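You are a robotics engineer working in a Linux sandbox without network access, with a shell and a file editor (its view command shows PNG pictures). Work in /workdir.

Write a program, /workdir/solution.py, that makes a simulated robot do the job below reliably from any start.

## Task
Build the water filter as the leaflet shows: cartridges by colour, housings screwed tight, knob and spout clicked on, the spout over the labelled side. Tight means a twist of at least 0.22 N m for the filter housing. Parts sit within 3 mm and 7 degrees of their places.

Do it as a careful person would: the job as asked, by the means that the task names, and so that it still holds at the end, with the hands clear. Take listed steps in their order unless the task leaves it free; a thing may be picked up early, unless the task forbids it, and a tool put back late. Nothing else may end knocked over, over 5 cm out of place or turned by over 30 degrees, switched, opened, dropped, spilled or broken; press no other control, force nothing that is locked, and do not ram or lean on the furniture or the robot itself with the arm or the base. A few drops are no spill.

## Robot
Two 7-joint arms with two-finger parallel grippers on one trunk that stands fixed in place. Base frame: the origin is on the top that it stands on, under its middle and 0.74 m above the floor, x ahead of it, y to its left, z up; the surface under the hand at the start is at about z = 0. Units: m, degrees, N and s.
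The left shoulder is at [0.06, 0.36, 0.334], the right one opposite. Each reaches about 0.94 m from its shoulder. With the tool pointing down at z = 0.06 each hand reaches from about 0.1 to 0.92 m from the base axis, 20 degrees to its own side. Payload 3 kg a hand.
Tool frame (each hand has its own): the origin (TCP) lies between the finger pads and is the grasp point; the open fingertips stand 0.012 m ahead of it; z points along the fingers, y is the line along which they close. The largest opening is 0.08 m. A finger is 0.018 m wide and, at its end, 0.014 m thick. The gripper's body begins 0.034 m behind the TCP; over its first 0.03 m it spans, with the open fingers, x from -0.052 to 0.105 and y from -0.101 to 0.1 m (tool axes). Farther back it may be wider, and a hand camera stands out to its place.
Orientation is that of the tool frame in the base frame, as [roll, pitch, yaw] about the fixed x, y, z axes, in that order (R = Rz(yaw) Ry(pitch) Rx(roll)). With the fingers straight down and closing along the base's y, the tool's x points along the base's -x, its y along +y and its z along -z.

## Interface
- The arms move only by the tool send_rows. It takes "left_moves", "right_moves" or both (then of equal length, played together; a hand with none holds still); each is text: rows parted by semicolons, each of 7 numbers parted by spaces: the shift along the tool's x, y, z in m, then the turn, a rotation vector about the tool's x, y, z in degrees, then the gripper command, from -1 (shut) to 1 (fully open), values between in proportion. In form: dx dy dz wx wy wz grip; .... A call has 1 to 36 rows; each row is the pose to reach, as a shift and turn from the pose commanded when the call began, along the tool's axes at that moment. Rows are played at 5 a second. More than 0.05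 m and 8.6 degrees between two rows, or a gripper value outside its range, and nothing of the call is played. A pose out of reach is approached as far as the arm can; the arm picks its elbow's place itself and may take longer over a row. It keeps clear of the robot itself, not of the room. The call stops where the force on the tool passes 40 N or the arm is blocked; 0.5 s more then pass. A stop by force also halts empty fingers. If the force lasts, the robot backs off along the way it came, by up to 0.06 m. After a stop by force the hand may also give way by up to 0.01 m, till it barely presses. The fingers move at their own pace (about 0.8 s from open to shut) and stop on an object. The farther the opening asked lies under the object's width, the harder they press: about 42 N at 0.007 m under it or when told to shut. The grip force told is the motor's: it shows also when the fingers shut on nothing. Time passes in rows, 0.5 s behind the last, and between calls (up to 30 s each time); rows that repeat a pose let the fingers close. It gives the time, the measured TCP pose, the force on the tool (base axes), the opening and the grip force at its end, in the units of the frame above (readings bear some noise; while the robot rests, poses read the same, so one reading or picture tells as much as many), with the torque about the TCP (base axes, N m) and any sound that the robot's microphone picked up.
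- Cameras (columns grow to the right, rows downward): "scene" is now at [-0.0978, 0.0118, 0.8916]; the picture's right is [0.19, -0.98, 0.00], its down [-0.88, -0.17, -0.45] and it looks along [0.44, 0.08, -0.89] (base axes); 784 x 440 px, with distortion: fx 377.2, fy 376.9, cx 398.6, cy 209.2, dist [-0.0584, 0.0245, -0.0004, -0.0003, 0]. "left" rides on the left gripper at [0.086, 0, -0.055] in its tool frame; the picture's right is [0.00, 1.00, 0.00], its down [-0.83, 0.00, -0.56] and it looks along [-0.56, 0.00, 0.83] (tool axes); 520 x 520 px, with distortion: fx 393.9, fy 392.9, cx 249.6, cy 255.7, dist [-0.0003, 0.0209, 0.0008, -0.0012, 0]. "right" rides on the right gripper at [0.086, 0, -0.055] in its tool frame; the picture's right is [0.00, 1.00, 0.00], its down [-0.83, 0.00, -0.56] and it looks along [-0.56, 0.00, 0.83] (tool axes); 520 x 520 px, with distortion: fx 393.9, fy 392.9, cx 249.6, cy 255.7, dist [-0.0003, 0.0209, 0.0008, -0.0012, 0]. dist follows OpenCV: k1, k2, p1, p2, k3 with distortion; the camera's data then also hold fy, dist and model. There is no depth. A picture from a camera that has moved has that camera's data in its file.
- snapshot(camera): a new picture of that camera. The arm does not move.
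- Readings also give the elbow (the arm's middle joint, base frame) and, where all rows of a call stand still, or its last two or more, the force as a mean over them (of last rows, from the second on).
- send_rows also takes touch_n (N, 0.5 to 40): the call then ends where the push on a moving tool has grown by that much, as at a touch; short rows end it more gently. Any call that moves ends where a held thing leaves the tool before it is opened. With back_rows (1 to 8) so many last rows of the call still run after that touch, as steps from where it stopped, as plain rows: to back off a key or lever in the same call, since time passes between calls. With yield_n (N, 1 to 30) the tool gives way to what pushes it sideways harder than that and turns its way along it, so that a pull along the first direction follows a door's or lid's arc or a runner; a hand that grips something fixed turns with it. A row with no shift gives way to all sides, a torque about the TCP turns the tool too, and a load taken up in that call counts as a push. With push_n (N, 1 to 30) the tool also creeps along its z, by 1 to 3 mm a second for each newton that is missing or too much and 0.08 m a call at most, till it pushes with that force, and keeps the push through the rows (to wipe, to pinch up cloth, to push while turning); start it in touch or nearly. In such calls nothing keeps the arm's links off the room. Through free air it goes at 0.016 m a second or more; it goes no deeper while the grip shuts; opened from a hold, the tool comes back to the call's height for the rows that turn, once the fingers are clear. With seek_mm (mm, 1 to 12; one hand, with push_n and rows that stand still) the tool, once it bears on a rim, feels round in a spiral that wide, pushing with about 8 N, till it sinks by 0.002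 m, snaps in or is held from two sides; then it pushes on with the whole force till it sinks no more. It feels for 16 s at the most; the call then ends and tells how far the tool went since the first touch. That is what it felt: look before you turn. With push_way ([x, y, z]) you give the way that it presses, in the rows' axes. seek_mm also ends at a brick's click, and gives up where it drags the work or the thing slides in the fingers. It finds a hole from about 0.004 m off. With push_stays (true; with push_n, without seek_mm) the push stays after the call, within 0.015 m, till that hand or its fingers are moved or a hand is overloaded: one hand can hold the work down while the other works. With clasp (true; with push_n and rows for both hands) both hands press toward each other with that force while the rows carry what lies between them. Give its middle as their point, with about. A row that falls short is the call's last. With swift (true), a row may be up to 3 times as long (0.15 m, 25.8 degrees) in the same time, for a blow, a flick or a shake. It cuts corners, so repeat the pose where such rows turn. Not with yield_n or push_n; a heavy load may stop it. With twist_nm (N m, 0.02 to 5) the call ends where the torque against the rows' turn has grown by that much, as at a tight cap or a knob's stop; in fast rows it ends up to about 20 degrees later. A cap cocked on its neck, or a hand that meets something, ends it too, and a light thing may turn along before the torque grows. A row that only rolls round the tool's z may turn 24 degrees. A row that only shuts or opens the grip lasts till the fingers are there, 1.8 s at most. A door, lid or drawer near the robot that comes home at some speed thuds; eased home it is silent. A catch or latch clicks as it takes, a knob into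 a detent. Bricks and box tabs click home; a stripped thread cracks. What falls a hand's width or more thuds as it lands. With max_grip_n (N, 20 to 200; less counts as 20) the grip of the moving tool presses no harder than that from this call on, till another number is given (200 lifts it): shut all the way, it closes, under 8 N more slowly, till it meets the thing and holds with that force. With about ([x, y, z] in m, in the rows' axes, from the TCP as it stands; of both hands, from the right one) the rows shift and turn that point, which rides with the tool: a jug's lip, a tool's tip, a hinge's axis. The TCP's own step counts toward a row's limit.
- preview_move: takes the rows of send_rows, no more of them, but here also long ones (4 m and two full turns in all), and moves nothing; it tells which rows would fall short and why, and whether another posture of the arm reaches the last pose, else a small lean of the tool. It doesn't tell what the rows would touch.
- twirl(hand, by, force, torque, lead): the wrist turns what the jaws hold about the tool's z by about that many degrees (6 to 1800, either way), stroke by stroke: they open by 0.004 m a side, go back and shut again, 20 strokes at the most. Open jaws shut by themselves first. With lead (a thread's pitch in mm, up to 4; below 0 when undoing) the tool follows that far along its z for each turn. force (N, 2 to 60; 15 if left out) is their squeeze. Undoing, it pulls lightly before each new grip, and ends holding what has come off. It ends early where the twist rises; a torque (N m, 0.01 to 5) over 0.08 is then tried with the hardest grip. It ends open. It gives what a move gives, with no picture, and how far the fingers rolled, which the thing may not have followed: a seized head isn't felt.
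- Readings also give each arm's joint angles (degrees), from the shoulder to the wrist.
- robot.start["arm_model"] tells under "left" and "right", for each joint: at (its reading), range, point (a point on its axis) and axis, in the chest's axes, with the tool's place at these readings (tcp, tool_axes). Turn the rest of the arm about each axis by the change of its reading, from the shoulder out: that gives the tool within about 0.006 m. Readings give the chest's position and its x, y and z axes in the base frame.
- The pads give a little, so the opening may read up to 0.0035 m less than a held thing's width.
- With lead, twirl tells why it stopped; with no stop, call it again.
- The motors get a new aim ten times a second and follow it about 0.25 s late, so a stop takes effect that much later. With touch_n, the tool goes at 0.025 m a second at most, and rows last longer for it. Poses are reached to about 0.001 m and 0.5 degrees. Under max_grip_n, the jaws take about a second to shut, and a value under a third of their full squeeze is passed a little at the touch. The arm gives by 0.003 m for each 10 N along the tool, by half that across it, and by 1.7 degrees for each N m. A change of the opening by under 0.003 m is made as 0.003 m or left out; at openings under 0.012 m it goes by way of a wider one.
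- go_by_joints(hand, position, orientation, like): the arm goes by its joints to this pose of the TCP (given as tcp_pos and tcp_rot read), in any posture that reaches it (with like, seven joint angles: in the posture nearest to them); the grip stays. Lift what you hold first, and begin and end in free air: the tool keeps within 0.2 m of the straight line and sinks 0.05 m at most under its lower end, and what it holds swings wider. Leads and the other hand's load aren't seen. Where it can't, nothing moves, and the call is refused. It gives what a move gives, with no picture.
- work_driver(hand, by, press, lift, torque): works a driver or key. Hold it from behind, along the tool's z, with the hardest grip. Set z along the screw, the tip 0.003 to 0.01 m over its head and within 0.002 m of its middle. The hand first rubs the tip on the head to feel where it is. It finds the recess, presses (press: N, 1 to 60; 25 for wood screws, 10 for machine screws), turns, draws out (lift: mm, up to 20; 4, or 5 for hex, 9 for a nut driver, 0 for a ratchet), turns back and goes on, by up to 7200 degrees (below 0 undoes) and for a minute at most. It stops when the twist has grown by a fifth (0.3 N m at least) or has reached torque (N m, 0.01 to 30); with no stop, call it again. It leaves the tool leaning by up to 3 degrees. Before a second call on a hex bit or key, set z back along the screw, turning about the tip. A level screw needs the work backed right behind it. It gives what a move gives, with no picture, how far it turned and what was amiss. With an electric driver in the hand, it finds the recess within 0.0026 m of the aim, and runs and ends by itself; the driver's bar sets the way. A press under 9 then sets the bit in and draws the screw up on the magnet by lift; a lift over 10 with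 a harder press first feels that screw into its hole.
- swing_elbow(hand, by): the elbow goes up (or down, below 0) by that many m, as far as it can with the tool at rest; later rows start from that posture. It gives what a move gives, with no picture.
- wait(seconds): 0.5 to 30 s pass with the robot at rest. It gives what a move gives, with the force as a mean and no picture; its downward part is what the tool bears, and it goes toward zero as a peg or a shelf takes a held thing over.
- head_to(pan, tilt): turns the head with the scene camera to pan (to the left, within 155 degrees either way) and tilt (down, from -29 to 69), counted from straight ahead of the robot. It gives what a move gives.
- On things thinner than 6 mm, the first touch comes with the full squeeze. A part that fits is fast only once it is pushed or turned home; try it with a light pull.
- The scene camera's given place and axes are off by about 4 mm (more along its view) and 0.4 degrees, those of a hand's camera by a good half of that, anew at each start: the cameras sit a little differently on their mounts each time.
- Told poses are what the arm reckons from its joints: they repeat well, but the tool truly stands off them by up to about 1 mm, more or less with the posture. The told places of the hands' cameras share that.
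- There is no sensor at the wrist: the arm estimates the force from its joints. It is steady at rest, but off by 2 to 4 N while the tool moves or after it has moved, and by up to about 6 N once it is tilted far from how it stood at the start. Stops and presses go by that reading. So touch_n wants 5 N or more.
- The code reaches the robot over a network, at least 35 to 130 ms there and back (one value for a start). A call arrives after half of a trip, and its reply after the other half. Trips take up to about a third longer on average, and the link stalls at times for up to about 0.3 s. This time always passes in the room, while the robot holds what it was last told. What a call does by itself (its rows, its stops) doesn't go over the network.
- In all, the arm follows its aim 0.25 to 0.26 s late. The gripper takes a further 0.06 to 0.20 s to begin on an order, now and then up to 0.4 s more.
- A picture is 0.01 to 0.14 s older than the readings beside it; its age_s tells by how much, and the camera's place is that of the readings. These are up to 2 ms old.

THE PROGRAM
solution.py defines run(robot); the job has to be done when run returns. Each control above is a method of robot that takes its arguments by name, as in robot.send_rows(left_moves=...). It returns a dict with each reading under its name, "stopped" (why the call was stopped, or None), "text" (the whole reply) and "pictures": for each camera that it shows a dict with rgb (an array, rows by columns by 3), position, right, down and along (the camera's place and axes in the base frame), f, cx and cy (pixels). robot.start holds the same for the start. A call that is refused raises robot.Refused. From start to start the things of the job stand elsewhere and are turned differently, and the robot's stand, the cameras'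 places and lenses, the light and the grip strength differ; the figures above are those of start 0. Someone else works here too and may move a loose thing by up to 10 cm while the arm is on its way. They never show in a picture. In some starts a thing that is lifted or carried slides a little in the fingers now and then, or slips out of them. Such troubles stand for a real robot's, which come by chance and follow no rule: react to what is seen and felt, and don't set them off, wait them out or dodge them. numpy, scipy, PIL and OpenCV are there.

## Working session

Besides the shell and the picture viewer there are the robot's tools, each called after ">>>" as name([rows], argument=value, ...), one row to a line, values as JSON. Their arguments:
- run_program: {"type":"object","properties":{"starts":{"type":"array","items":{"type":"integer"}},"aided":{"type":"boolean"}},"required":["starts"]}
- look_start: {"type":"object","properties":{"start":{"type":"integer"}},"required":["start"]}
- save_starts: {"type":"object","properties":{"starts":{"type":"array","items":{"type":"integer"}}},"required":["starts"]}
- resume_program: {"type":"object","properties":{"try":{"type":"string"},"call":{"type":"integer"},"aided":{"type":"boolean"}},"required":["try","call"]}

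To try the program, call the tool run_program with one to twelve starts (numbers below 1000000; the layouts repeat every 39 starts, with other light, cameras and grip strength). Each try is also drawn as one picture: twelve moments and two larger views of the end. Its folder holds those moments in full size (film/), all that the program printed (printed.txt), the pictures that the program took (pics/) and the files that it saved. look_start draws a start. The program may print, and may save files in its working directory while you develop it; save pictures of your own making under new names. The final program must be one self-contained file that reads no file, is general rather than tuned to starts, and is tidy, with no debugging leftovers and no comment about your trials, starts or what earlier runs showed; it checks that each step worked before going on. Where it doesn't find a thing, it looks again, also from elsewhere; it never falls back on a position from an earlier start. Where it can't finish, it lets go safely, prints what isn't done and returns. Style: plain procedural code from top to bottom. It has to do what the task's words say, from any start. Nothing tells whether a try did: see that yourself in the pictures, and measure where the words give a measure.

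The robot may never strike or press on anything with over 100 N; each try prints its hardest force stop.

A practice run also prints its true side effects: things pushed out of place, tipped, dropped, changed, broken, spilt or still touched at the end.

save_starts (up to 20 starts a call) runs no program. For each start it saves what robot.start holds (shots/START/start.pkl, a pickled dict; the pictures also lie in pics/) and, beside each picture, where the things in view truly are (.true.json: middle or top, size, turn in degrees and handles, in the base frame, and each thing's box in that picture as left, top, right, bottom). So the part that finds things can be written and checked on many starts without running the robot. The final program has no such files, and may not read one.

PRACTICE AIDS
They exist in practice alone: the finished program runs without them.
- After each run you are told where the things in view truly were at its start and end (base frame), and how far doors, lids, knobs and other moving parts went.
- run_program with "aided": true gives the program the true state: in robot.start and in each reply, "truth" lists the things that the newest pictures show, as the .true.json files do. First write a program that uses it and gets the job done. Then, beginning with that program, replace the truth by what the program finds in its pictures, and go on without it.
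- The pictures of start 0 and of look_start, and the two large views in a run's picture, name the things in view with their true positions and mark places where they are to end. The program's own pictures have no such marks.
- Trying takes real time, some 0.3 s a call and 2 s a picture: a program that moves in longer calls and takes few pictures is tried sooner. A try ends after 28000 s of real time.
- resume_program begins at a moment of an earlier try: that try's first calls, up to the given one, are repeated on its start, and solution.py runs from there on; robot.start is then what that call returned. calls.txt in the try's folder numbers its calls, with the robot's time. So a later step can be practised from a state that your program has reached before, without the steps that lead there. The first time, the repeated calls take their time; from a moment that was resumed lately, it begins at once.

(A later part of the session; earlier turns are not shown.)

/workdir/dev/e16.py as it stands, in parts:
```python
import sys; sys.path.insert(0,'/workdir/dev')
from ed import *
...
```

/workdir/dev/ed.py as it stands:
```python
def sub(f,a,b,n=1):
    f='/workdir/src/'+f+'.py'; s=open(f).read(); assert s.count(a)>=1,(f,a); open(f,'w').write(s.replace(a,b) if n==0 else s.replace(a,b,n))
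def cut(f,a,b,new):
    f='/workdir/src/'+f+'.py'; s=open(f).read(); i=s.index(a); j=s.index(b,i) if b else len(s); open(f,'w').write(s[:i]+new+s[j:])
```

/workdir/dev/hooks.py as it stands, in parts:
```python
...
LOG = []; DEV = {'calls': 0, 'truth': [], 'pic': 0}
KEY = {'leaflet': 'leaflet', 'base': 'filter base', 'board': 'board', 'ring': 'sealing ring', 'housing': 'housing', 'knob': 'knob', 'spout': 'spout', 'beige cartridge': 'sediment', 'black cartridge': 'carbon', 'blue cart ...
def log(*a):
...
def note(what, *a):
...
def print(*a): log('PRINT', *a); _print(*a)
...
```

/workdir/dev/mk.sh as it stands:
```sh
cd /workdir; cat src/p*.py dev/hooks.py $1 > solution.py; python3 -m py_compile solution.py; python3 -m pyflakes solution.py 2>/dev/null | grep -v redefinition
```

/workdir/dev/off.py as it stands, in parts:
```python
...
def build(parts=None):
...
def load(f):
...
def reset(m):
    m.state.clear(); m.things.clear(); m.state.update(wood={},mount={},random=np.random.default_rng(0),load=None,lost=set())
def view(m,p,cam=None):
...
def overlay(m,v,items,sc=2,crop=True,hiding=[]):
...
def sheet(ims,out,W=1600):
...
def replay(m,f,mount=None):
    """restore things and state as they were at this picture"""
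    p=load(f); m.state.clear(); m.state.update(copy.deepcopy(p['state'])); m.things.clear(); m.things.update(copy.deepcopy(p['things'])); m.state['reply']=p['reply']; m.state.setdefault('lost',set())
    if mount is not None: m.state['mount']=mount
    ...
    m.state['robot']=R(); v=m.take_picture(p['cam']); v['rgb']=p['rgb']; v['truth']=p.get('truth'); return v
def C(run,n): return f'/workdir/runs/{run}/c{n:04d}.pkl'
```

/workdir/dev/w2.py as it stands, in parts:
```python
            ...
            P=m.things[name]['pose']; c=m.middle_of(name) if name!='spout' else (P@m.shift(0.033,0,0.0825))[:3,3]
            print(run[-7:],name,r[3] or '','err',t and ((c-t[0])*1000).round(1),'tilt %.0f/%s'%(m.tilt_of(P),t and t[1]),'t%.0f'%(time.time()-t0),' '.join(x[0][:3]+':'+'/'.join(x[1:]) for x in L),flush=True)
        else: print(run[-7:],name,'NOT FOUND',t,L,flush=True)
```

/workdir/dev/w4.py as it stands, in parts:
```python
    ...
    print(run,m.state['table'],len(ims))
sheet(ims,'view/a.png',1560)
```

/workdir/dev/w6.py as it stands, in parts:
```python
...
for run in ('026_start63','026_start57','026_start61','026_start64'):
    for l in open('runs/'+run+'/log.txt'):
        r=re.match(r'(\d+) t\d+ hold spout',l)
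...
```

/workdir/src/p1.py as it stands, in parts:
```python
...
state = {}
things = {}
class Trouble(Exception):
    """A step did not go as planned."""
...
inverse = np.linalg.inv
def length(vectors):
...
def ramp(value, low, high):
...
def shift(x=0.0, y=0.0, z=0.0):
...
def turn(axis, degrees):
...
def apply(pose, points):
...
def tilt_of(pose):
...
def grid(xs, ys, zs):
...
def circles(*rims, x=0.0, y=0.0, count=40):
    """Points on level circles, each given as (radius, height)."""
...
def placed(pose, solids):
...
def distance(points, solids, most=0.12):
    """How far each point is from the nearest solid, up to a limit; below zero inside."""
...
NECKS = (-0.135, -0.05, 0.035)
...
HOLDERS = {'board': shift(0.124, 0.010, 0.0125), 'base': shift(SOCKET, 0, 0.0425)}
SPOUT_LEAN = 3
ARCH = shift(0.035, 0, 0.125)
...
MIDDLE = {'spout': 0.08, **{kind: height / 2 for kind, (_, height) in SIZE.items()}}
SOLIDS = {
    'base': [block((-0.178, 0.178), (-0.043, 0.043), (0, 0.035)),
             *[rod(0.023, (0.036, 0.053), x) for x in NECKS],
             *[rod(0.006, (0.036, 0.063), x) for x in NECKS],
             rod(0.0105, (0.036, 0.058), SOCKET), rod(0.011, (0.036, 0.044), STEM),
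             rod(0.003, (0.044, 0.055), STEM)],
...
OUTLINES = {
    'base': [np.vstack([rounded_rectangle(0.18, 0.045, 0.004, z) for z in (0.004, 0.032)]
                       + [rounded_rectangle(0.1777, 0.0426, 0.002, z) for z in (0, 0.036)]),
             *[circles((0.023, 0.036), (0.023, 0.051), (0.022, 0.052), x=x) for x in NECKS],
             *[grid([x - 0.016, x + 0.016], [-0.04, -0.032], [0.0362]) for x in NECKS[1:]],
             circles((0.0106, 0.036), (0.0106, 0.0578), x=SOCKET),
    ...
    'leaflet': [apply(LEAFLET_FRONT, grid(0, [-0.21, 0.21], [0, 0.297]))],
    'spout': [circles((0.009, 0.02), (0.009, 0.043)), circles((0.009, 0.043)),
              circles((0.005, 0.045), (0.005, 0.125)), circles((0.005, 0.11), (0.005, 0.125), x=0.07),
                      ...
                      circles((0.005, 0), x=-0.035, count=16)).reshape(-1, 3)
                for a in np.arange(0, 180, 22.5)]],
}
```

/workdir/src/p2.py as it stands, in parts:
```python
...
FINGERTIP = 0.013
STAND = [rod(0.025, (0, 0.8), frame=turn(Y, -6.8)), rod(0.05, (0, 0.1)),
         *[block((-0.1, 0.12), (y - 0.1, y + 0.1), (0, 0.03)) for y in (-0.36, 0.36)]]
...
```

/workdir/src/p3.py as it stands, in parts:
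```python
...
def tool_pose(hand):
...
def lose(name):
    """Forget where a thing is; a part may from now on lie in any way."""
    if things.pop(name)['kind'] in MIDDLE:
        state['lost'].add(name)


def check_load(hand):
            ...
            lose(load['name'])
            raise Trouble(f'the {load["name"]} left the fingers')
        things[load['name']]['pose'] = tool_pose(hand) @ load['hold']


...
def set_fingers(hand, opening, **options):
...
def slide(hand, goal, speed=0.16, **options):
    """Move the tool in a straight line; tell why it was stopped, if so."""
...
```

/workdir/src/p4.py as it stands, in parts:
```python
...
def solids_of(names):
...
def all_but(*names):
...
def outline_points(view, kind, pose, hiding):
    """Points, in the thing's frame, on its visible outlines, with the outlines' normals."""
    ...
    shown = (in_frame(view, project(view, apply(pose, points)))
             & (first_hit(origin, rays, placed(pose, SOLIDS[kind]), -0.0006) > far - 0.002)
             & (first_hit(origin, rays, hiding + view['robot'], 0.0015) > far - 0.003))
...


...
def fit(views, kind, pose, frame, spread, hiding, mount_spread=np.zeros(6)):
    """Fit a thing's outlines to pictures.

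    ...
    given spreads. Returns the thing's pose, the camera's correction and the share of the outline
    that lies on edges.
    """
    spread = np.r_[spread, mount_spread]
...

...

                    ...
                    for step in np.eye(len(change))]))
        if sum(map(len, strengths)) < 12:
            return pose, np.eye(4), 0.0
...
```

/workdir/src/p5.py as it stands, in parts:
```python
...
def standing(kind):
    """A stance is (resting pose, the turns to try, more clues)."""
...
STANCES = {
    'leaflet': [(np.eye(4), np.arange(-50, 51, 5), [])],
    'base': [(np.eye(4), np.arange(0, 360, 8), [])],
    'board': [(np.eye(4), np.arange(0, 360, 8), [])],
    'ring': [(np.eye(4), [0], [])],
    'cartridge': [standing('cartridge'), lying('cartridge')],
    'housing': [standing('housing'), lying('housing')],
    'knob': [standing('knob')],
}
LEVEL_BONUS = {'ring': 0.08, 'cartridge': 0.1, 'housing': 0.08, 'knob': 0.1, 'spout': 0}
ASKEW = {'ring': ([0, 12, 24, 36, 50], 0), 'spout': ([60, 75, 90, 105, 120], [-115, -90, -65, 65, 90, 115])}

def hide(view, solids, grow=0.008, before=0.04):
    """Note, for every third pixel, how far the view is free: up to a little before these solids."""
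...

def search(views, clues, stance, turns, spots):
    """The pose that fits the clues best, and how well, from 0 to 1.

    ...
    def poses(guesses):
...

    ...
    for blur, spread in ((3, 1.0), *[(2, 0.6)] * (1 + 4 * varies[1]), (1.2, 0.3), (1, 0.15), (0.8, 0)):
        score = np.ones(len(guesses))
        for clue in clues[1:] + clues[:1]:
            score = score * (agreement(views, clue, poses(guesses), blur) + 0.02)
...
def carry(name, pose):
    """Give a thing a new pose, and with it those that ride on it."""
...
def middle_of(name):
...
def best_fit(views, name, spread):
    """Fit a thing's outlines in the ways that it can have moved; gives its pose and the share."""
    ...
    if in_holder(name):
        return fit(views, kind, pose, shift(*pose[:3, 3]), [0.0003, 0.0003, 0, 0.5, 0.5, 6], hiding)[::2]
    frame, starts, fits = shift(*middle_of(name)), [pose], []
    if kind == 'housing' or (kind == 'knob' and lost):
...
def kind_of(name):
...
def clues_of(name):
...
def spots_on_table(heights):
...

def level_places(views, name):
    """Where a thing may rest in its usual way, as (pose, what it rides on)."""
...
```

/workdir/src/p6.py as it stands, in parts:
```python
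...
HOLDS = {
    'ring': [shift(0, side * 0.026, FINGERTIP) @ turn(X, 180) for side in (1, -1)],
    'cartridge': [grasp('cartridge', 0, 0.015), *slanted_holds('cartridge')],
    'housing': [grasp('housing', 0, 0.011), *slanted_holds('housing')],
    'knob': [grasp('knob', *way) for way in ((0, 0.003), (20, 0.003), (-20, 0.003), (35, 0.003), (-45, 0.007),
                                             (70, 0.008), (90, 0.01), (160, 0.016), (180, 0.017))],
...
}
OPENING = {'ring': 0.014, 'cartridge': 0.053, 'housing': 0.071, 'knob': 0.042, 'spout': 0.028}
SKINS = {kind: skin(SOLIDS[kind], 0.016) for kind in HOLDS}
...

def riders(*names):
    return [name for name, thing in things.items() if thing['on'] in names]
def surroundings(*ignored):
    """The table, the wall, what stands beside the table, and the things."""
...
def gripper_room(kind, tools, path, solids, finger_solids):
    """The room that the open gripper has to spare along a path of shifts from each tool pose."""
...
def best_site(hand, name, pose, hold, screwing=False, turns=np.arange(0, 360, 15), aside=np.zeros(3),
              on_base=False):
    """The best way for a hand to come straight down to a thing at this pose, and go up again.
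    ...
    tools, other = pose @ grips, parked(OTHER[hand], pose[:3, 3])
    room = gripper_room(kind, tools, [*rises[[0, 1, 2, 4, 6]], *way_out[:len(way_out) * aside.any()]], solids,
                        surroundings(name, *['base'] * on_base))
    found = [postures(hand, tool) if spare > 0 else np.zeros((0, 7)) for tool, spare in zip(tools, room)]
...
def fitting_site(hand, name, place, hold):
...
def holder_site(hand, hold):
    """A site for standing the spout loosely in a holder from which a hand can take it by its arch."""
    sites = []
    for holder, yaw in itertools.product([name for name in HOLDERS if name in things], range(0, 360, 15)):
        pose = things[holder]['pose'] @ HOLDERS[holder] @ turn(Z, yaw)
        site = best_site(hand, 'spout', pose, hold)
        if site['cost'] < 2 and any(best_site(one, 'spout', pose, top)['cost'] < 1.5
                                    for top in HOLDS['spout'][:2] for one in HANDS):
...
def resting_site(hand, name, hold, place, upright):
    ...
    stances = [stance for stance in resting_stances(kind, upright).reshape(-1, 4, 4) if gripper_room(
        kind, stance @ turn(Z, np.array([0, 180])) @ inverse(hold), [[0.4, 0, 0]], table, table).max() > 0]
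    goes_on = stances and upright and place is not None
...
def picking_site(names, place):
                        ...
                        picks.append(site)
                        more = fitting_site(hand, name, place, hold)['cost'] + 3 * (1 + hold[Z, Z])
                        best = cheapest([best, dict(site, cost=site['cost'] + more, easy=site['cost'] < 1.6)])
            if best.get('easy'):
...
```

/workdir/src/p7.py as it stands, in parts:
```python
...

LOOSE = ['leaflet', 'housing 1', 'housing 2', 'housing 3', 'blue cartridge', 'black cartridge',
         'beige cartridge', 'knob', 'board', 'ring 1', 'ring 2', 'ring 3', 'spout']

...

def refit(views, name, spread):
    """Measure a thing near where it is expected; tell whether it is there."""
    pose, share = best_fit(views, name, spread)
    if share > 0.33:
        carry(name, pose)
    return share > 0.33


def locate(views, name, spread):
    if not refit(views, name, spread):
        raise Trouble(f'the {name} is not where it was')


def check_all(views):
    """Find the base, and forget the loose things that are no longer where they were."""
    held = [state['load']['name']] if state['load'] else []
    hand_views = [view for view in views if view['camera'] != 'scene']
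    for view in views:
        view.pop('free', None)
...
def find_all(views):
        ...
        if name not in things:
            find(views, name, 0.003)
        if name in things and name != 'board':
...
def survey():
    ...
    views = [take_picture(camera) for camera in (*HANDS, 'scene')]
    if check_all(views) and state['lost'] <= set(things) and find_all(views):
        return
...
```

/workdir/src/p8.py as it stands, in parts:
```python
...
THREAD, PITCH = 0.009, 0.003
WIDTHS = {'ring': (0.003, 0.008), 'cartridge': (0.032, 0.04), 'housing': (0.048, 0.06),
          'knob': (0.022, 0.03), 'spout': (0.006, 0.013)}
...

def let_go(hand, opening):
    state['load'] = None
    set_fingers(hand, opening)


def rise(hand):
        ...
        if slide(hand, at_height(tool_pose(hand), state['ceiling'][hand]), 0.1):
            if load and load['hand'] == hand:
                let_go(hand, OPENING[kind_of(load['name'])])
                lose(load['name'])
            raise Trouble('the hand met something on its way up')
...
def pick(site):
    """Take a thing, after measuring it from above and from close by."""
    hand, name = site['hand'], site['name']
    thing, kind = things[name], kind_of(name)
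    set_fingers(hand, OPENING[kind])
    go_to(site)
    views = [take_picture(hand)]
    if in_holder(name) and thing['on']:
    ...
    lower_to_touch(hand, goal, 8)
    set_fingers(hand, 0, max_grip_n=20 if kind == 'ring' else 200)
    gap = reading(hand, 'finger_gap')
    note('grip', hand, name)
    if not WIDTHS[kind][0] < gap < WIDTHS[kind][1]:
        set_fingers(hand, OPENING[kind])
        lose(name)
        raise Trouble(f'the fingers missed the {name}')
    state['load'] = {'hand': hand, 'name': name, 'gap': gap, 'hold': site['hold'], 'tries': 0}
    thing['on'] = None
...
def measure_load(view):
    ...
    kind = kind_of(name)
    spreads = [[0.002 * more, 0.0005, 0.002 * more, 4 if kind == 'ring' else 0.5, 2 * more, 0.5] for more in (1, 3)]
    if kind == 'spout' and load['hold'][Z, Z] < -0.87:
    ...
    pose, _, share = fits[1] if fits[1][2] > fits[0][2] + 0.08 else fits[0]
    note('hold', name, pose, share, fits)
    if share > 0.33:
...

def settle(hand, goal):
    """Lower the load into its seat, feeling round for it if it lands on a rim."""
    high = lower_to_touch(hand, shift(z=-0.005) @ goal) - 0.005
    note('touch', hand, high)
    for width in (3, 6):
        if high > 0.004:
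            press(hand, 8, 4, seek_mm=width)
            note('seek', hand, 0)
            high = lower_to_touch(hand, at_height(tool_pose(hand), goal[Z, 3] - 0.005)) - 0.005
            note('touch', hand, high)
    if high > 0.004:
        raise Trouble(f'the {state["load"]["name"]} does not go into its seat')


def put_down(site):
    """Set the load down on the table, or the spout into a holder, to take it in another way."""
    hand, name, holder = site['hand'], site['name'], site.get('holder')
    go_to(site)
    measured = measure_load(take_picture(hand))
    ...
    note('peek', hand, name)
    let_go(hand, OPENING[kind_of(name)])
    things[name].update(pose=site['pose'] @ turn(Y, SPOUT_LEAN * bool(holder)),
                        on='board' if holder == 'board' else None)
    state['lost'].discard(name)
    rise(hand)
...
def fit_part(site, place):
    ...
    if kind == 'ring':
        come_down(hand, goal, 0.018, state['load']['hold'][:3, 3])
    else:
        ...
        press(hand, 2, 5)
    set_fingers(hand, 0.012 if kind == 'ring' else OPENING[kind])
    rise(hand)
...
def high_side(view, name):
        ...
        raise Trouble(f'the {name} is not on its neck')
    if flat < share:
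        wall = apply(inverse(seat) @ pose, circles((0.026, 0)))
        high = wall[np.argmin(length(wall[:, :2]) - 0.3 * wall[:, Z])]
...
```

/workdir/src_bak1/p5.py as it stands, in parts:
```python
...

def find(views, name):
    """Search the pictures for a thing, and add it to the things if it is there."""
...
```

```bash
cd /workdir && grep -l crack runs/02*/log.txt; cat > dev/e17.py <<'EOF'
import sys; sys.path.insert(0,'/workdir/dev')
from ed import *
# lost as a dict
sub('p3','''    """Forget where a thing is; a part may from now on lie in any way."""
    if things.pop(name)['kind'] in MIDDLE:
        state['lost'].add(name)
''','''    """Forget where a thing is; a part may from now on lie in any way, most likely near its last place."""
    thing = things.pop(name)
    if thing['kind'] in MIDDLE:
        state['lost'][name] = (thing['pose'] @ shift(z=MIDDLE[thing['kind']]))[:2, 3]
''')
sub('p3',"""    if load and load['hand'] == hand:
        if (""","""    if load and load['hand'] == hand:
        things[load['name']]['pose'] = tool_pose(hand) @ load['hold']
        if (""")
sub('p3',"""            raise Trouble(f'the {load["name"]} left the fingers')
        things[load['name']]['pose'] = tool_pose(hand) @ load['hold']
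""","""            raise Trouble(f'the {load["name"]} left the fingers')
""")
sub('p8',"state['lost'].discard(name)","state['lost'].pop(name, None)",0)
sub('p8',"lost=set()","lost={}")
sub('p7',"state['lost'] <= set(things)","set(state['lost']) <= set(things)")
# collar
sub('p1',"""                for a in np.arange(0, 180, 22.5)]],
}
""","""                for a in np.arange(0, 180, 22.5)]],
}
SOLIDS['collar'], OUTLINES['collar'] = SOLIDS['spout'], OUTLINES['spout'][:2]
""")
cut('p8',"    spreads = [[0.002 * more","    note('hold'","""    pose, pivot, hiding = tool @ load['hold'], tool @ shift(z=0.005), solids_of(all_but(name))
    if kind == 'spout' and load['hold'][Z, Z] < -0.87:
        fits = [fit([view], 'collar', pivot @ turn(Y, angle) @ inverse(pivot) @ pose, pivot,
                    [0, 0.0005, 0, 0.5, 0.7, 0], hiding) for angle in (0, *np.arange(-19, 20, 2))]
    else:
        fits = [fit([view], kind, pose, pivot, [0.002 * more, 0.0005, 0.002 * more,
                                                4 if kind == 'ring' else 0.5, 2 * more, 0.5], hiding)
                for more in (1, 3)]
    pose, _, share = max(fits, key=lambda found: found[2] + 0.08 * (found is fits[0]))
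""")
# too few points: not in view
sub('p4',"""    that lies on edges.
""","""    that lies on edges, which is zero if the thing is out of sight.
""")
sub('p4',"if sum(map(len, strengths)) < 12:","if sum(map(len, strengths)) < 20:")
cut('p7',"def refit(views","def check_all",'''def refit(views, name, spread):
    """Measure a thing near where it is expected; tell whether it is there."""
    pose, share = best_fit(views, name, spread)
    if share > 0.33:
        carry(name, pose)
    return share > 0.33


def locate(views, name, spread):
    """Measure a thing that has to be where it is expected, if the pictures show that place."""
    thing = things[name]
    shown = sum(len(outline_points(view, thing['kind'], thing['pose'], solids_of(all_but(name)))[0])
                for view in views)
    if shown > (120 if name in HOLDERS else 30) and not refit(views, name, spread):
        raise Trouble(f'the {name} is not where it was')


''')
sub('p4',"""    that lies on edges, which is zero if the thing is out of sight.
""","""    that lies on edges.
""")
sub('p4',"if sum(map(len, strengths)) < 20:","if sum(map(len, strengths)) < 12:")
# ring verdict
sub('p8',"    if flat < share:\n","    if flat < min(share, 0.8):\n")
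# settle
cut('p8',"def settle(","def put_down",'''def settle(hand, goal):
    """Lower the load into its seat, feeling round for it if it lands on a rim."""
    for width in (0, 3, 6):
        if width:
            press(hand, 8, 4, seek_mm=width)
            note('seek', hand, 0)
            goal = at_height(tool_pose(hand), goal[Z, 3])
        if width or not slide(hand, shift(z=0.004) @ goal, 0.02, touch_n=7):
            slide(hand, shift(z=-0.008) @ goal, 0.01, touch_n=7)
        high = tool_pose(hand)[Z, 3] - goal[Z, 3]
        note('touch', hand, high)
        if high < 0.004:
            break
    if not -0.0065 < high < 0.004:
        raise Trouble(f'the {state["load"]["name"]} does not go into its seat')


''')
# whole ring
sub('p6',"""    'ring': [shift(0, side * 0.026, FINGERTIP) @ turn(X, 180) for side in (1, -1)],""","""    'ring': [shift(0, side * 0.026, FINGERTIP) @ turn(X, 180) for side in (1, -1, 0)],""")
sub('p6',"""OPENING = {'ring': 0.014, 'cartridge'""","""OPENING = {'ring': 0.014, 'whole ring': 0.072, 'cartridge'""")
sub('p6',"""def riders(*names):""","""def gripped(kind, hold):
    \"\"\"What lies between the fingers: a ring is taken by its wall, or as a whole where that fails.\"\"\"
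    return 'whole ring' if kind == 'ring' and abs(hold[Y, 3]) < 0.012 else kind


def riders(*names):""")
sub('p6',"    room = gripper_room(kind, tools, [*rises[[0, 1, 2, 4, 6]], *way_out[:len(way_out) * aside.any()]], solids,\n                        surroundings(name, *['base'] * on_base))",
"    room = gripper_room(gripped(kind, hold), tools, [*rises[[0, 1, 2, 4, 6]], *way_out[:len(way_out) * aside.any()]],\n                        solids, surroundings(name, *['base'] * on_base))")
sub('p6',"        kind, stance @ turn(Z, np.array([0, 180]))","        gripped(kind, hold), stance @ turn(Z, np.array([0, 180]))")
sub('p6',"""                        more = fitting_site(hand, name, place, hold)['cost'] + 3 * (1 + hold[Z, Z])
""","""                        more = (fitting_site(hand, name, place, hold)['cost'] + 3 * (1 + hold[Z, Z])
                                + 2 * (hold is HOLDS['ring'][2]))
""")
sub('p8',"WIDTHS = {'ring': (0.003, 0.008), 'cartridge'","WIDTHS = {'ring': (0.003, 0.008), 'whole ring': (0.02, 0.06), 'cartridge'")
sub('p8',"""    thing, kind = things[name], kind_of(name)
    set_fingers(hand, OPENING[kind])
""","""    thing, kind = things[name], kind_of(name)
    part = gripped(kind, site['hold'])
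    set_fingers(hand, OPENING[part])
""")
sub('p8',"""    set_fingers(hand, 0, max_grip_n=20 if kind == 'ring' else 200)
""","""    set_fingers(hand, 0.051 if part == 'whole ring' else 0, max_grip_n=20 if kind == 'ring' else 200)
""")
sub('p8',"""    if not WIDTHS[kind][0] < gap < WIDTHS[kind][1]:
        set_fingers(hand, OPENING[kind])
""","""    if not WIDTHS[part][0] < gap < WIDTHS[part][1]:
        set_fingers(hand, OPENING[part])
""")
sub('p8',"'hold': site['hold'], 'tries': 0}","'hold': site['hold'], 'tries': 0,\n                     'opening': 0.012 if part == 'ring' else OPENING[part]}")
sub('p8',"""def let_go(hand, opening):
    state['load'] = None
    set_fingers(hand, opening)
""","""def let_go():
    load, state['load'] = state['load'], None
    set_fingers(load['hand'], load['opening'])
""")
sub('p8',"let_go(hand, OPENING[kind_of(load['name'])])","let_go()")
sub('p8',"""    let_go(hand, OPENING[kind_of(name)])
""","""    let_go()
    if holder and site['hold'][Z, Z] > -0.87:
        slide(hand, tool_pose(hand) @ shift(z=-0.03), 0.03)
""")
sub('p8',"""    hand, name = site['hand'], site['name']
    kind = kind_of(name)
    goal = bring(site, place)""","""    hand, name, load = site['hand'], site['name'], state['load']
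    kind = kind_of(name)
    goal = bring(site, place)""")
sub('p8',"come_down(hand, goal, 0.018, state['load']['hold'][:3, 3])","come_down(hand, goal, 0.018, load['hold'][:3, 3])")
sub('p8',"set_fingers(hand, 0.012 if kind == 'ring' else OPENING[kind])","set_fingers(hand, load['opening'])")
sub('p6',"""        site = best_site(hand, 'spout', pose, hold)
        if site['cost'] < 2 and any(""","""        site, tool = best_site(hand, 'spout', pose, hold), pose @ inverse(hold)
        way_back = grid(0, 0, [0, 0.05, 0.1, 0.15]) - 0.03 * tool[:3, Z]
        if site['cost'] < 2 and gripper_room('spout', tool[None], way_back, solids, solids)[0] > 0 and any(""")
sub('p6',"""    sites = []
    for holder, yaw""","""    sites, solids = [], surroundings('spout')
    for holder, yaw""")
# search
sub('p5',"def search(views, clues, stance, turns, spots):","def search(views, clues, stance, turns, spots, allowed=lambda poses: 1.0):")
sub('p5',"""        score = np.ones(len(guesses))
""","""        score = np.ones(len(guesses)) * allowed(poses(guesses))
""")
sub('p5',"""    'knob': [standing('knob')],
}""","""    'knob': [standing('knob')],
    'spout': [(shift(z=0.0072) @ turn(X, side * 92.3) @ shift(z=-0.08), np.arange(0, 360, 10), [])
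              for side in (1, -1)],
}""")
sub('p5',"'knob': 0.1, 'spout': 0}","'knob': 0.1, 'spout': 0.04}")
sub('p5',"""        return fit(views, kind, pose, shift(*pose[:3, 3]), [0.0003, 0.0003, 0, 0.5, 0.5, 6], hiding)[::2]
""","""        pose, _, share = fit(views, kind, pose, shift(*pose[:3, 3]), [0.0003, 0.0003, 0, 0.5, 0.5, 6], hiding)
        note('fit', name, [(pose, 0, share)])
        return pose, share
""")
cut('p5',"def level_places(",None,'''def holder_places(name):
    """Where the spout may stand, as (pose, what it rides on)."""
    lost = name in state['lost']
    holders = [holder for holder in HOLDERS if holder in things and (lost or holder == 'board')]
    return [(things[holder]['pose'] @ HOLDERS[holder] @ turn(Z, yaw) @ turn(Y, SPOUT_LEAN),
             'board' if holder == 'board' else None)
            for holder in holders for yaw in (range(0, 360, 20) if lost else [0])]


def level_places(views, name):
    """Where a thing may rest in its usual way."""
    places = holder_places(name) if name == 'spout' else []
    if name == 'spout' and name not in state['lost']:
        return places
    spots = spots_on_table(0)
    if 'board' in things:
        spots[distance(spots + [0, 0, 0.01], solids_of(['board'])) < 0.005, Z] = 0.02
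    taken = solids_of(all_but('board', name, *riders(name))) + STAND
    spots = spots[distance(spots + [0, 0, 0.004], taken) > 0.005]
    pose, score = max((search(views, clues_of(name) + more, stance, grid(yaws, 0, 0), spots)
                       for stance, yaws, more in STANCES[kind_of(name)]), key=lambda found: found[1])
    note('find', name, score)
    return places + [(pose, 'board' if pose[Z, 3] == 0.02 else None)] * bool(score > 0.45)


def supports(name):
    """The things on which this one can come to lie so that the pictures show them as one."""
    return [other for other in all_but(name)
            if other in HOLDERS or (kind_of(other), kind_of(name)) == ('cartridge', 'housing')]


def unburied(name, poses):
    """Near one for poses in which the thing does not stick in what it lies on."""
    shape = SKINS[kind_of(name)]
    points = apply(poses, shape[np.linspace(0, len(shape) - 1, 9).astype(int)])
    depth = np.minimum(distance(points, solids_of(supports(name)), 0.001), points[..., Z])
    return ramp(depth, -0.008, -0.002).mean(-1) ** 2


def askew_places(views, name, near):
    """Where a thing may lie after a fall, on or against others: near its last place, or anywhere."""
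    kind, under, places = kind_of(name), supports(name), []
    views = [{key: view[key] for key in view if key != 'free'} for view in views]
    for view in views:
        hide(view, solids_of(under), 0.003, 0)
        hide(view, view['robot'] + solids_of(all_but(*under)), 0.005, 1)
    spots = spots_on_table(np.arange(0.005, 0.12, 0.012))
    spots = spots[(length(spots[:, :2] - state['lost'][name]) < 0.17) == near]
    turns = grid(np.arange(0, 360, 12), *ASKEW.get(kind, (np.arange(0, 91, 15), 0)))
    for _ in range(3):
        if len(spots):
            pose, score = search(views, clues_of(name), shift(z=-MIDDLE[kind]), turns, spots,
                                 lambda poses: unburied(name, poses))
            note('find', name, score)
            spots = spots[length(spots - (pose @ shift(z=MIDDLE[kind]))[:3, 3]) > (0.025 if near else 0.08)]
            places += [(pose, None)] * bool(score > 0.4)
    return places


def find(views, name):
    """Search the pictures for a thing, and add it to the things if it is there."""
    kind, lost = kind_of(name), name in state['lost']

    def measured(places, bonus):
        for pose, on in places:
            things[name] = {'kind': kind, 'pose': pose, 'on': on}
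            fitted, share = best_fit(views, name, 0.003)
            del things[name]
            if share > 0.33:
                yield share * (1 if bonus else unburied(name, fitted)) + bonus, fitted, on
            elif not lost:
                yield 0, pose, on

    found = list(measured(level_places(views, name), LEVEL_BONUS.get(kind, 1)))
    for near in (True, False):
        if lost and (near or not any(merit > 0.52 for merit, _, _ in found)):
            found += measured(askew_places(views, name, near), 0)
    if found:
        _, pose, on = max(found, key=lambda place: place[0])
        things[name] = {'kind': kind, 'pose': pose, 'on': on}
''')
sub('p7',"find(views, name, 0.003)","find(views, name)")
EOF
python3 dev/e17.py; sh dev/mk.sh; sed -i "s/lost=set())/lost={})/; s/m.state.setdefault('lost',set())/m.state.setdefault('lost',{})/" dev/off.py
cat > dev/w7.py <<'EOF'
"""replay every 7-view survey of the given runs: w7.py pattern [regex]"""
import sys,re,time,os; sys.path.insert(0,'/workdir/dev')
from off import *
m=build(); KEY={'ring':'sealing ring','housing':'housing','knob':'knob','spout':'spout','beige cartridge':'sediment','black cartridge':'carbon','blue cartridge':'mineral'}
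only=sys.argv[2] if len(sys.argv)>2 else ''; verbose=len(sys.argv)>3
for run in sorted(glob.glob('/workdir/runs/'+sys.argv[1])):
    ns=sorted(int(f[-8:-4]) for f in glob.glob(run+'/c*.pkl')); seen=set()
    for l in open(run+'/log.txt'):
        r=re.match(r'(\d+) t\d+ survey',l)
        if not r: continue
        i=ns.index(int(r[1])); fs=[f'{run}/c{n:04d}.pkl' for n in ns[i-6:i+1]]
        V=[replay(m,f) for f in fs]; names=[n for n in m.state['lost'] if n not in m.things]
        if not names: continue
        name=names[0]; tag=f'{run[-11:]} {r[1]} {name}'
        if not re.search(only,tag): continue
        T=[t for v in V for t in v['truth'] or [] if KEY.get(name,KEY.get(m.kind_of(name))) in t['name'] and all(np.linalg.norm(m.middle_of(o)-t['centre'])>0.012 for o in m.things if m.kind_of(o)==m.kind_of(name))]
        t=T[0] if T else None
        if t and (name,*np.round(t['centre'],2)) in seen: continue
        if t: seen.add((name,*np.round(t['centre'],2)))
        if isinstance(m.state['lost'],set): m.state['lost']={n:(np.array(t['centre'][:2]) if t else np.zeros(2))+0.04 for n in m.state['lost']}
        L=[]; m.note=lambda w,*a: L.append(w[:3]+':'+'/'.join(['%.2f'%f[2] for f in a[1]] if w=='fit' else ['%.2f'%a[1]])) if a[0]==name else None
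        t0=time.time(); m.check_all(V); m.find_all(V)
        if name in m.things:
            P=m.things[name]['pose']; c=m.middle_of(name) if name!='spout' else (P@m.shift(0.033,0,0.0825))[:3,3]
            place={'ring':m.shift(m.NECKS[2],0,.037),'cartridge':m.shift(m.NECKS[2],0,.037),'housing':m.shift(m.NECKS[2],0,.042),'knob':m.shift(m.STEM,0,.045),'spout':m.shift(m.SOCKET,0,.042)@m.turn(2,-90)}[m.kind_of(name)]
            t1=time.time(); s=m.picking_site([name],place)
            plan='NO PICK' if s is m.NO_SITE else '%s hold %d cost %.1f%s'%(s['hand'],[h is s['hold'] for h in m.HOLDS[m.kind_of(name)]].index(True),s['cost'],' aside'*bool(s['aside'].any()))
            print(tag,'at',t and t['centre'],'err',t and ((c-t['centre'])*1000).round(1),'tilt %.0f/%s'%(m.tilt_of(P),t and t['tilt']),'t%.0f+%.0f'%(t1-t0,time.time()-t1),plan,' '.join(L[-14:]) if verbose else '',flush=True)
        else: print(tag,'NOT FOUND',t,L,flush=True)
EOF
(OMP_NUM_THREADS=1 python3 dev/w7.py '026_start[56][08]' > /tmp/a.txt 2>&1 &  OMP_NUM_THREADS=1 python3 dev/w7.py '026_start6[34]' > /tmp/b.txt 2>&1; wait); cat /tmp/a.txt /tmp/b.txt
```

```text
026_start58 158 beige cartridge at [0.304, 0.436, 0.056] err [-0.1 -0.3  0. ] tilt 0/0 t44+0 left hold 1 cost 1.0 
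026_start58 213 black cartridge at [0.245, 0.146, 0.093] err [-1.9  2.7  0.5] tilt 3/0 t23+0 right hold 0 cost 0.7 
026_start60 130 ring 3 at [0.298, -0.035, 0.049] err [ 0.3 -0.5  1.3] tilt 23/21 t18+1 left hold 1 cost 1.3 
026_start63 544 spout at [0.322, -0.014, 0.031] err [ 2.8 -5.4  5.1] tilt 115/110 t57+2 right hold 3 cost 0.9 
026_start63 613 spout at [0.549, -0.252, 0.008] err [-4.   0.3 -2.5] tilt 98/92 t46+1 right hold 5 cost 1.0 
026_start63 654 spout at [0.36, -0.384, 0.41] err [ 147.1  -97.2 -306.5] tilt 121/13 t45+0 NO PICK 
026_start64 130 ring 3 at [0.448, 0.091, 0.023] err [-1.7  0.9 -0.5] tilt 0/0 t13+1 left hold 1 cost 1.4 
026_start64 453 housing 3 at [0.589, -0.394, 0.028] err [-3.1 -0.1  0.5] tilt 90/90 t42+1 right hold 9 cost 0.6 
026_start64 481 housing 3 at [0.531, -0.252, 0.028] err [-1.6  0.3 -1.3] tilt 90/90 t46+2 right hold 9 cost 1.4 aside 
```

```bash
cd /workdir && cat > dev/w8.py <<'EOF'
import sys,re,time,os; sys.path.insert(0,'/workdir/dev')
from off import *
m=build(); run='/workdir/runs/026_start63'; ns=sorted(int(f[-8:-4]) for f in glob.glob(run+'/c*.pkl')); i=ns.index(613)
V=[replay(m,f'{run}/c{n:04d}.pkl') for n in ns[i-6:i+1]]; t=[t for v in V for t in v['truth'] if 'spout' in t['name']][0]; print(t)
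m.state['lost']={'spout':np.array([0.5,-0.2])}
def note(w,*a):
    if a[0]=='spout' and w=='fit' and len(a[1])==2: print(w,*['%.2f %s %.0f |'%(f[2],(((f[0]@m.shift(0.033,0,0.0825))[:3,3]-t['centre'])*1000).round(1),m.tilt_of(f[0])) for f in a[1]])
    elif w=='find': print(w,a)
m.note=note; m.check_all(V); m.find_all(V); P=m.things['spout']['pose']; ims=[]
for v in V:
    try: ims.append(overlay(m,v,[('spout',P)],sc=3,hiding=m.solids_of(m.all_but('spout'))))
    except Exception as e: pass
sheet([i for i in ims if i.shape[0]<900],'view/a.png',1560)
EOF
OMP_NUM_THREADS=1 python3 dev/w8.py
```

```text
{'name': 'filter spout', 'centre': [0.549, -0.252, 0.008], 'size': [0.018, 0.085, 0.163], 'yaw': -100.0, 'tilt': 92, 'foot_top_z': [-0.004, 0.019]}
find ('spout', np.float64(0.9595240180846467))
fit 0.39 [-8.   6.3 -0.9] 92 | 0.48 [-4.   0.3 -2.5] 98 |
find ('spout', np.float64(0.9768579190124175))
find ('spout', np.float64(0.9675623060373998))
find ('spout', np.float64(0.9689772182919548))
fit 0.41 [-9.   6.6  1.6] 92 | 0.46 [-9.3  4.5  0.5] 96 |
fit 0.43 [-9.1  5.8  6. ] 93 | 0.46 [-8.   4.9  6.6] 98 |
fit 0.42 [-10.    3.5   5.5] 94 | 0.47 [-7.4  4.3  5.8] 99 |
find ('spout', np.float64(0.7686086829587505))
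find ('spout', np.float64(0.583285569362595))
find ('spout', np.float64(0.4410292105163367))
fit 0.35 [-246.6  358.7   77.1] 156 | 0.43 [-251.1  356.5   81.1] 153 |
fit 0.28 [-216.1  421.3   88.3] 142 | 0.27 [-214.1  421.8   88. ] 137 |
fit 0.29 [-247.3  465.7   51.3] 104 | 0.30 [-246.4  464.4   54.2] 105 |
```

View /workdir/view/a.png

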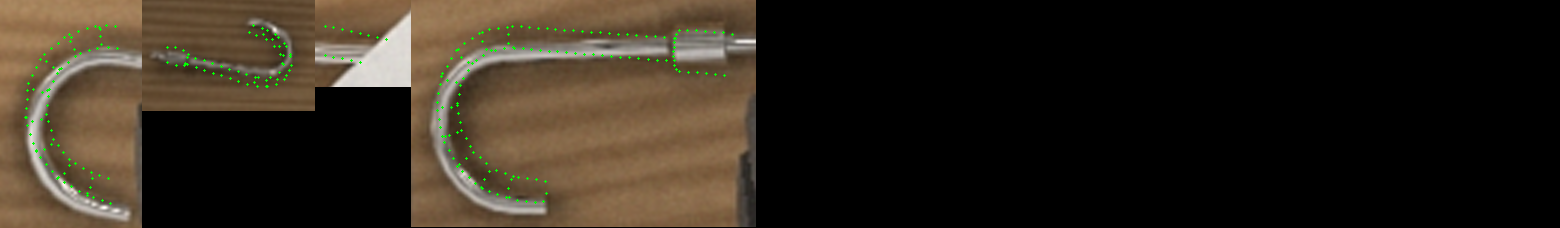

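```bash
cd /workdir && cat > dev/e18.py <<'EOF'
import sys; sys.path.insert(0,'/workdir/dev')
from ed import *
cut('p1',"    'spout': [circles((0.009, 0.02), (0.009, 0.043)), circles","SOLIDS['collar']","""    'collar': [circles((0.009, 0.02), (0.009, 0.043)), circles((0.009, 0.043))],
    # Chrome mirrors the table at its flanks, so that only the core of the spout's tube stands out.
    'spout': [circles((0.0066, 0.02), (0.0066, 0.043)), circles((0.0036, 0.045), (0.0036, 0.125)),
              circles((0.0036, 0.11), (0.0036, 0.125), x=0.07),
              *[apply(ARCH @ turn(Y, np.array([a, a + 22.5])),
                      circles((0.0036, 0), x=-0.035, count=16)).reshape(-1, 3)
                for a in np.arange(0, 180, 22.5)]],
}
""")
sub('p1',"SOLIDS['collar'], OUTLINES['collar'] = SOLIDS['spout'], OUTLINES['spout'][:2]\n","SOLIDS['collar'] = SOLIDS['spout']\n")
sub('p4',"placed(pose, SOLIDS[kind]), -0.0006)","placed(pose, SOLIDS[kind]), -0.0025 if kind == 'spout' else -0.0006)")
EOF
python3 dev/e18.py; sed -i 's/sc=3,/sc=4,/' dev/w8.py; OMP_NUM_THREADS=1 python3 dev/w8.py
```

```text
{'name': 'filter spout', 'centre': [0.549, -0.252, 0.008], 'size': [0.018, 0.085, 0.163], 'yaw': -100.0, 'tilt': 92, 'foot_top_z': [-0.004, 0.019]}
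find ('spout', np.float64(0.9595240180846467))
fit 0.65 [-1.9 -0.2 -0.9] 92 | 0.71 [-2.4  0.4  1.7] 92 |
find ('spout', np.float64(0.9768579190124175))
find ('spout', np.float64(0.9675623060373998))
find ('spout', np.float64(0.9689772182919548))
fit 0.71 [-2.5  0.2  1.6] 92 | 0.73 [-3.   0.2  3.9] 94 |
fit 0.63 [-3.8  0.7  6. ] 93 | 0.74 [-3.3  0.3  5.3] 94 |
fit 0.71 [-3.2  0.6  5.5] 94 | 0.74 [-3.1  0.3  4.8] 94 |
```

View /workdir/view/a.png

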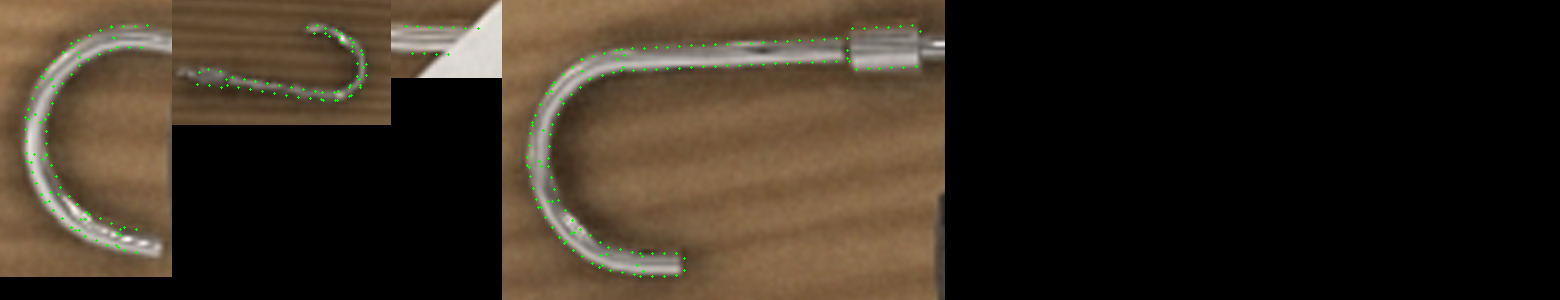

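```bash
cd /workdir && python3 - <<'EOF'
import sys; sys.path.insert(0,'/workdir/dev')
from ed import *
sub('p5',"'spout': 0.04}","'spout': 0.08}")
EOF
cat > dev/w9.py <<'EOF'
import sys,re,time,os; sys.path.insert(0,'/workdir/dev')
from off import *
m=build()
def setr(r,c):
    m.OUTLINES['spout']=[m.circles((c,0.02),(c,0.043)),m.circles((r,0.045),(r,0.125)),m.circles((r,0.11),(r,0.125),x=0.07),*[m.apply(m.ARCH@m.turn(1,np.array([a,a+22.5])),m.circles((r,0),x=-0.035,count=16)).reshape(-1,3) for a in np.arange(0,180,22.5)]]
def err(P,v):
    t=[t for t in v['truth'] if 'spout' in t['name']]
    return (((P@m.shift(0.033,0,0.0825))[:3,3]-t[0]['centre'])*1000).round(0) if t else None
ims=[]
for run in sorted(glob.glob('/workdir/runs/026_*')):
    ns=sorted(int(f[-8:-4]) for f in glob.glob(run+'/c*.pkl')); L=open(run+'/log.txt').read()
    for r in re.finditer(r'\n(\d+) t\d+ SITE \w+ spout .*0\.0125\]',L):
        n=min(k for k in ns if k>int(r[1])); v=replay(m,f'{run}/c{n:04d}.pkl'); out=[]
        if 'spout' not in m.things: continue
        held=m.state['load']
        if not held: m.refit([v],'board',0.004)
        for rr,c in ((0.005,0.009),(0.004,0.009),(0.0034,0.0064)):
            setr(rr,c)
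            if held:
                T=m.tool_pose(held['hand']); P,_,s=m.fit([v],'spout',T@held['hold'],T,[0.002,0.0005,0.002,0.5,2,0.5],m.solids_of(m.all_but('spout')))
            else: P,s=m.best_fit([v],'spout',0.005)
            out.append('%.2f %s yaw %.1f'%(s,err(P,v),np.degrees(np.arctan2(P[1,0],P[0,0]))))
        if held or len(ims)<3: ims.append(overlay(m,v,[('spout',P)],sc=1,crop=False))
        print(run[-2:],n,'held'*bool(held),' | '.join(out),[t['yaw']-90 for t in v['truth'] if 'spout' in t['name']])
sheet(ims,'view/a.png',1560)
EOF
OMP_NUM_THREADS=1 python3 dev/w9.py
```

```text
55 436  0.44 [-1. -1. -2.] yaw -93.7 | 0.44 [ 0. -0. -2.] yaw -92.2 | 0.54 [ 1.  1. -2.] yaw -92.1 [-90.0]
56 440  0.42 [-0. -1. -2.] yaw -78.7 | 0.53 [-0.  0. -2.] yaw -78.8 | 0.50 [-0. -0. -2.] yaw -79.7 [-79.0]
57 476  0.39 [-0.  5. -1.] yaw -102.5 | 0.49 [ 0.  4. -1.] yaw -102.0 | 0.45 [ 0.  5. -1.] yaw -102.4 [-101.0]
59 442  0.49 [-0.  0. -2.] yaw -78.9 | 0.51 [ 0.  0. -2.] yaw -78.4 | 0.46 [-0.  1. -2.] yaw -76.8 [-79.0]
59 445  0.50 [ 0.  0. -2.] yaw -78.1 | 0.55 [ 1.  1. -2.] yaw -78.3 | 0.48 [ 0.  1. -2.] yaw -80.0 [-79.0]
61 488  0.38 [ 0.  3. -1.] yaw -95.0 | 0.45 [ 1.  4. -1.] yaw -94.5 | 0.44 [ 1.  3. -1.] yaw -92.6 [-95.0]
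62 429  0.64 [ 1.  2. -2.] yaw -99.5 | 0.59 [ 1.  1. -2.] yaw -99.1 | 0.52 [ 2.  2. -2.] yaw -99.2 [-99.0]
63 454  0.38 [ 0.  2. -1.] yaw -84.6 | 0.53 [-1.  2. -1.] yaw -87.1 | 0.53 [-1.  2. -1.] yaw -87.3 [-86.0]
63 576 held 0.36 [ 6.  0. -2.] yaw 108.9 | 0.36 [ 4. -0. -1.] yaw 108.9 | 0.36 [ 4.  1. -1.] yaw 108.9 [-243.0]
63 586  0.36 [-83. 224.  85.] yaw 100.4 | 0.33 [-83. 224.  85.] yaw 99.0 | 0.36 [-80. 224.  85.] yaw 94.6 [-190.0]
63 590  0.33 [-77. 226.  85.] yaw 93.2 | 0.35 [-74. 226.  85.] yaw 90.9 | 0.31 [-75. 226.  85.] yaw 91.8 [-190.0]
64 588  0.50 [-0.  1. -2.] yaw -79.4 | 0.50 [-0.  3. -1.] yaw -79.3 | 0.51 [-0.  2. -2.] yaw -77.0 [-79.0]
65 490  0.49 [ 2.  1. -2.] yaw -86.4 | 0.53 [ 2.  2. -2.] yaw -87.1 | 0.49 [ 2.  3. -2.] yaw -87.9 [-87.0]
66 484  0.43 [ 1.  1. -2.] yaw -85.2 | 0.46 [ 0.  1. -2.] yaw -88.3 | 0.52 [ 0.  1. -2.] yaw -88.7 [-88.0]
```

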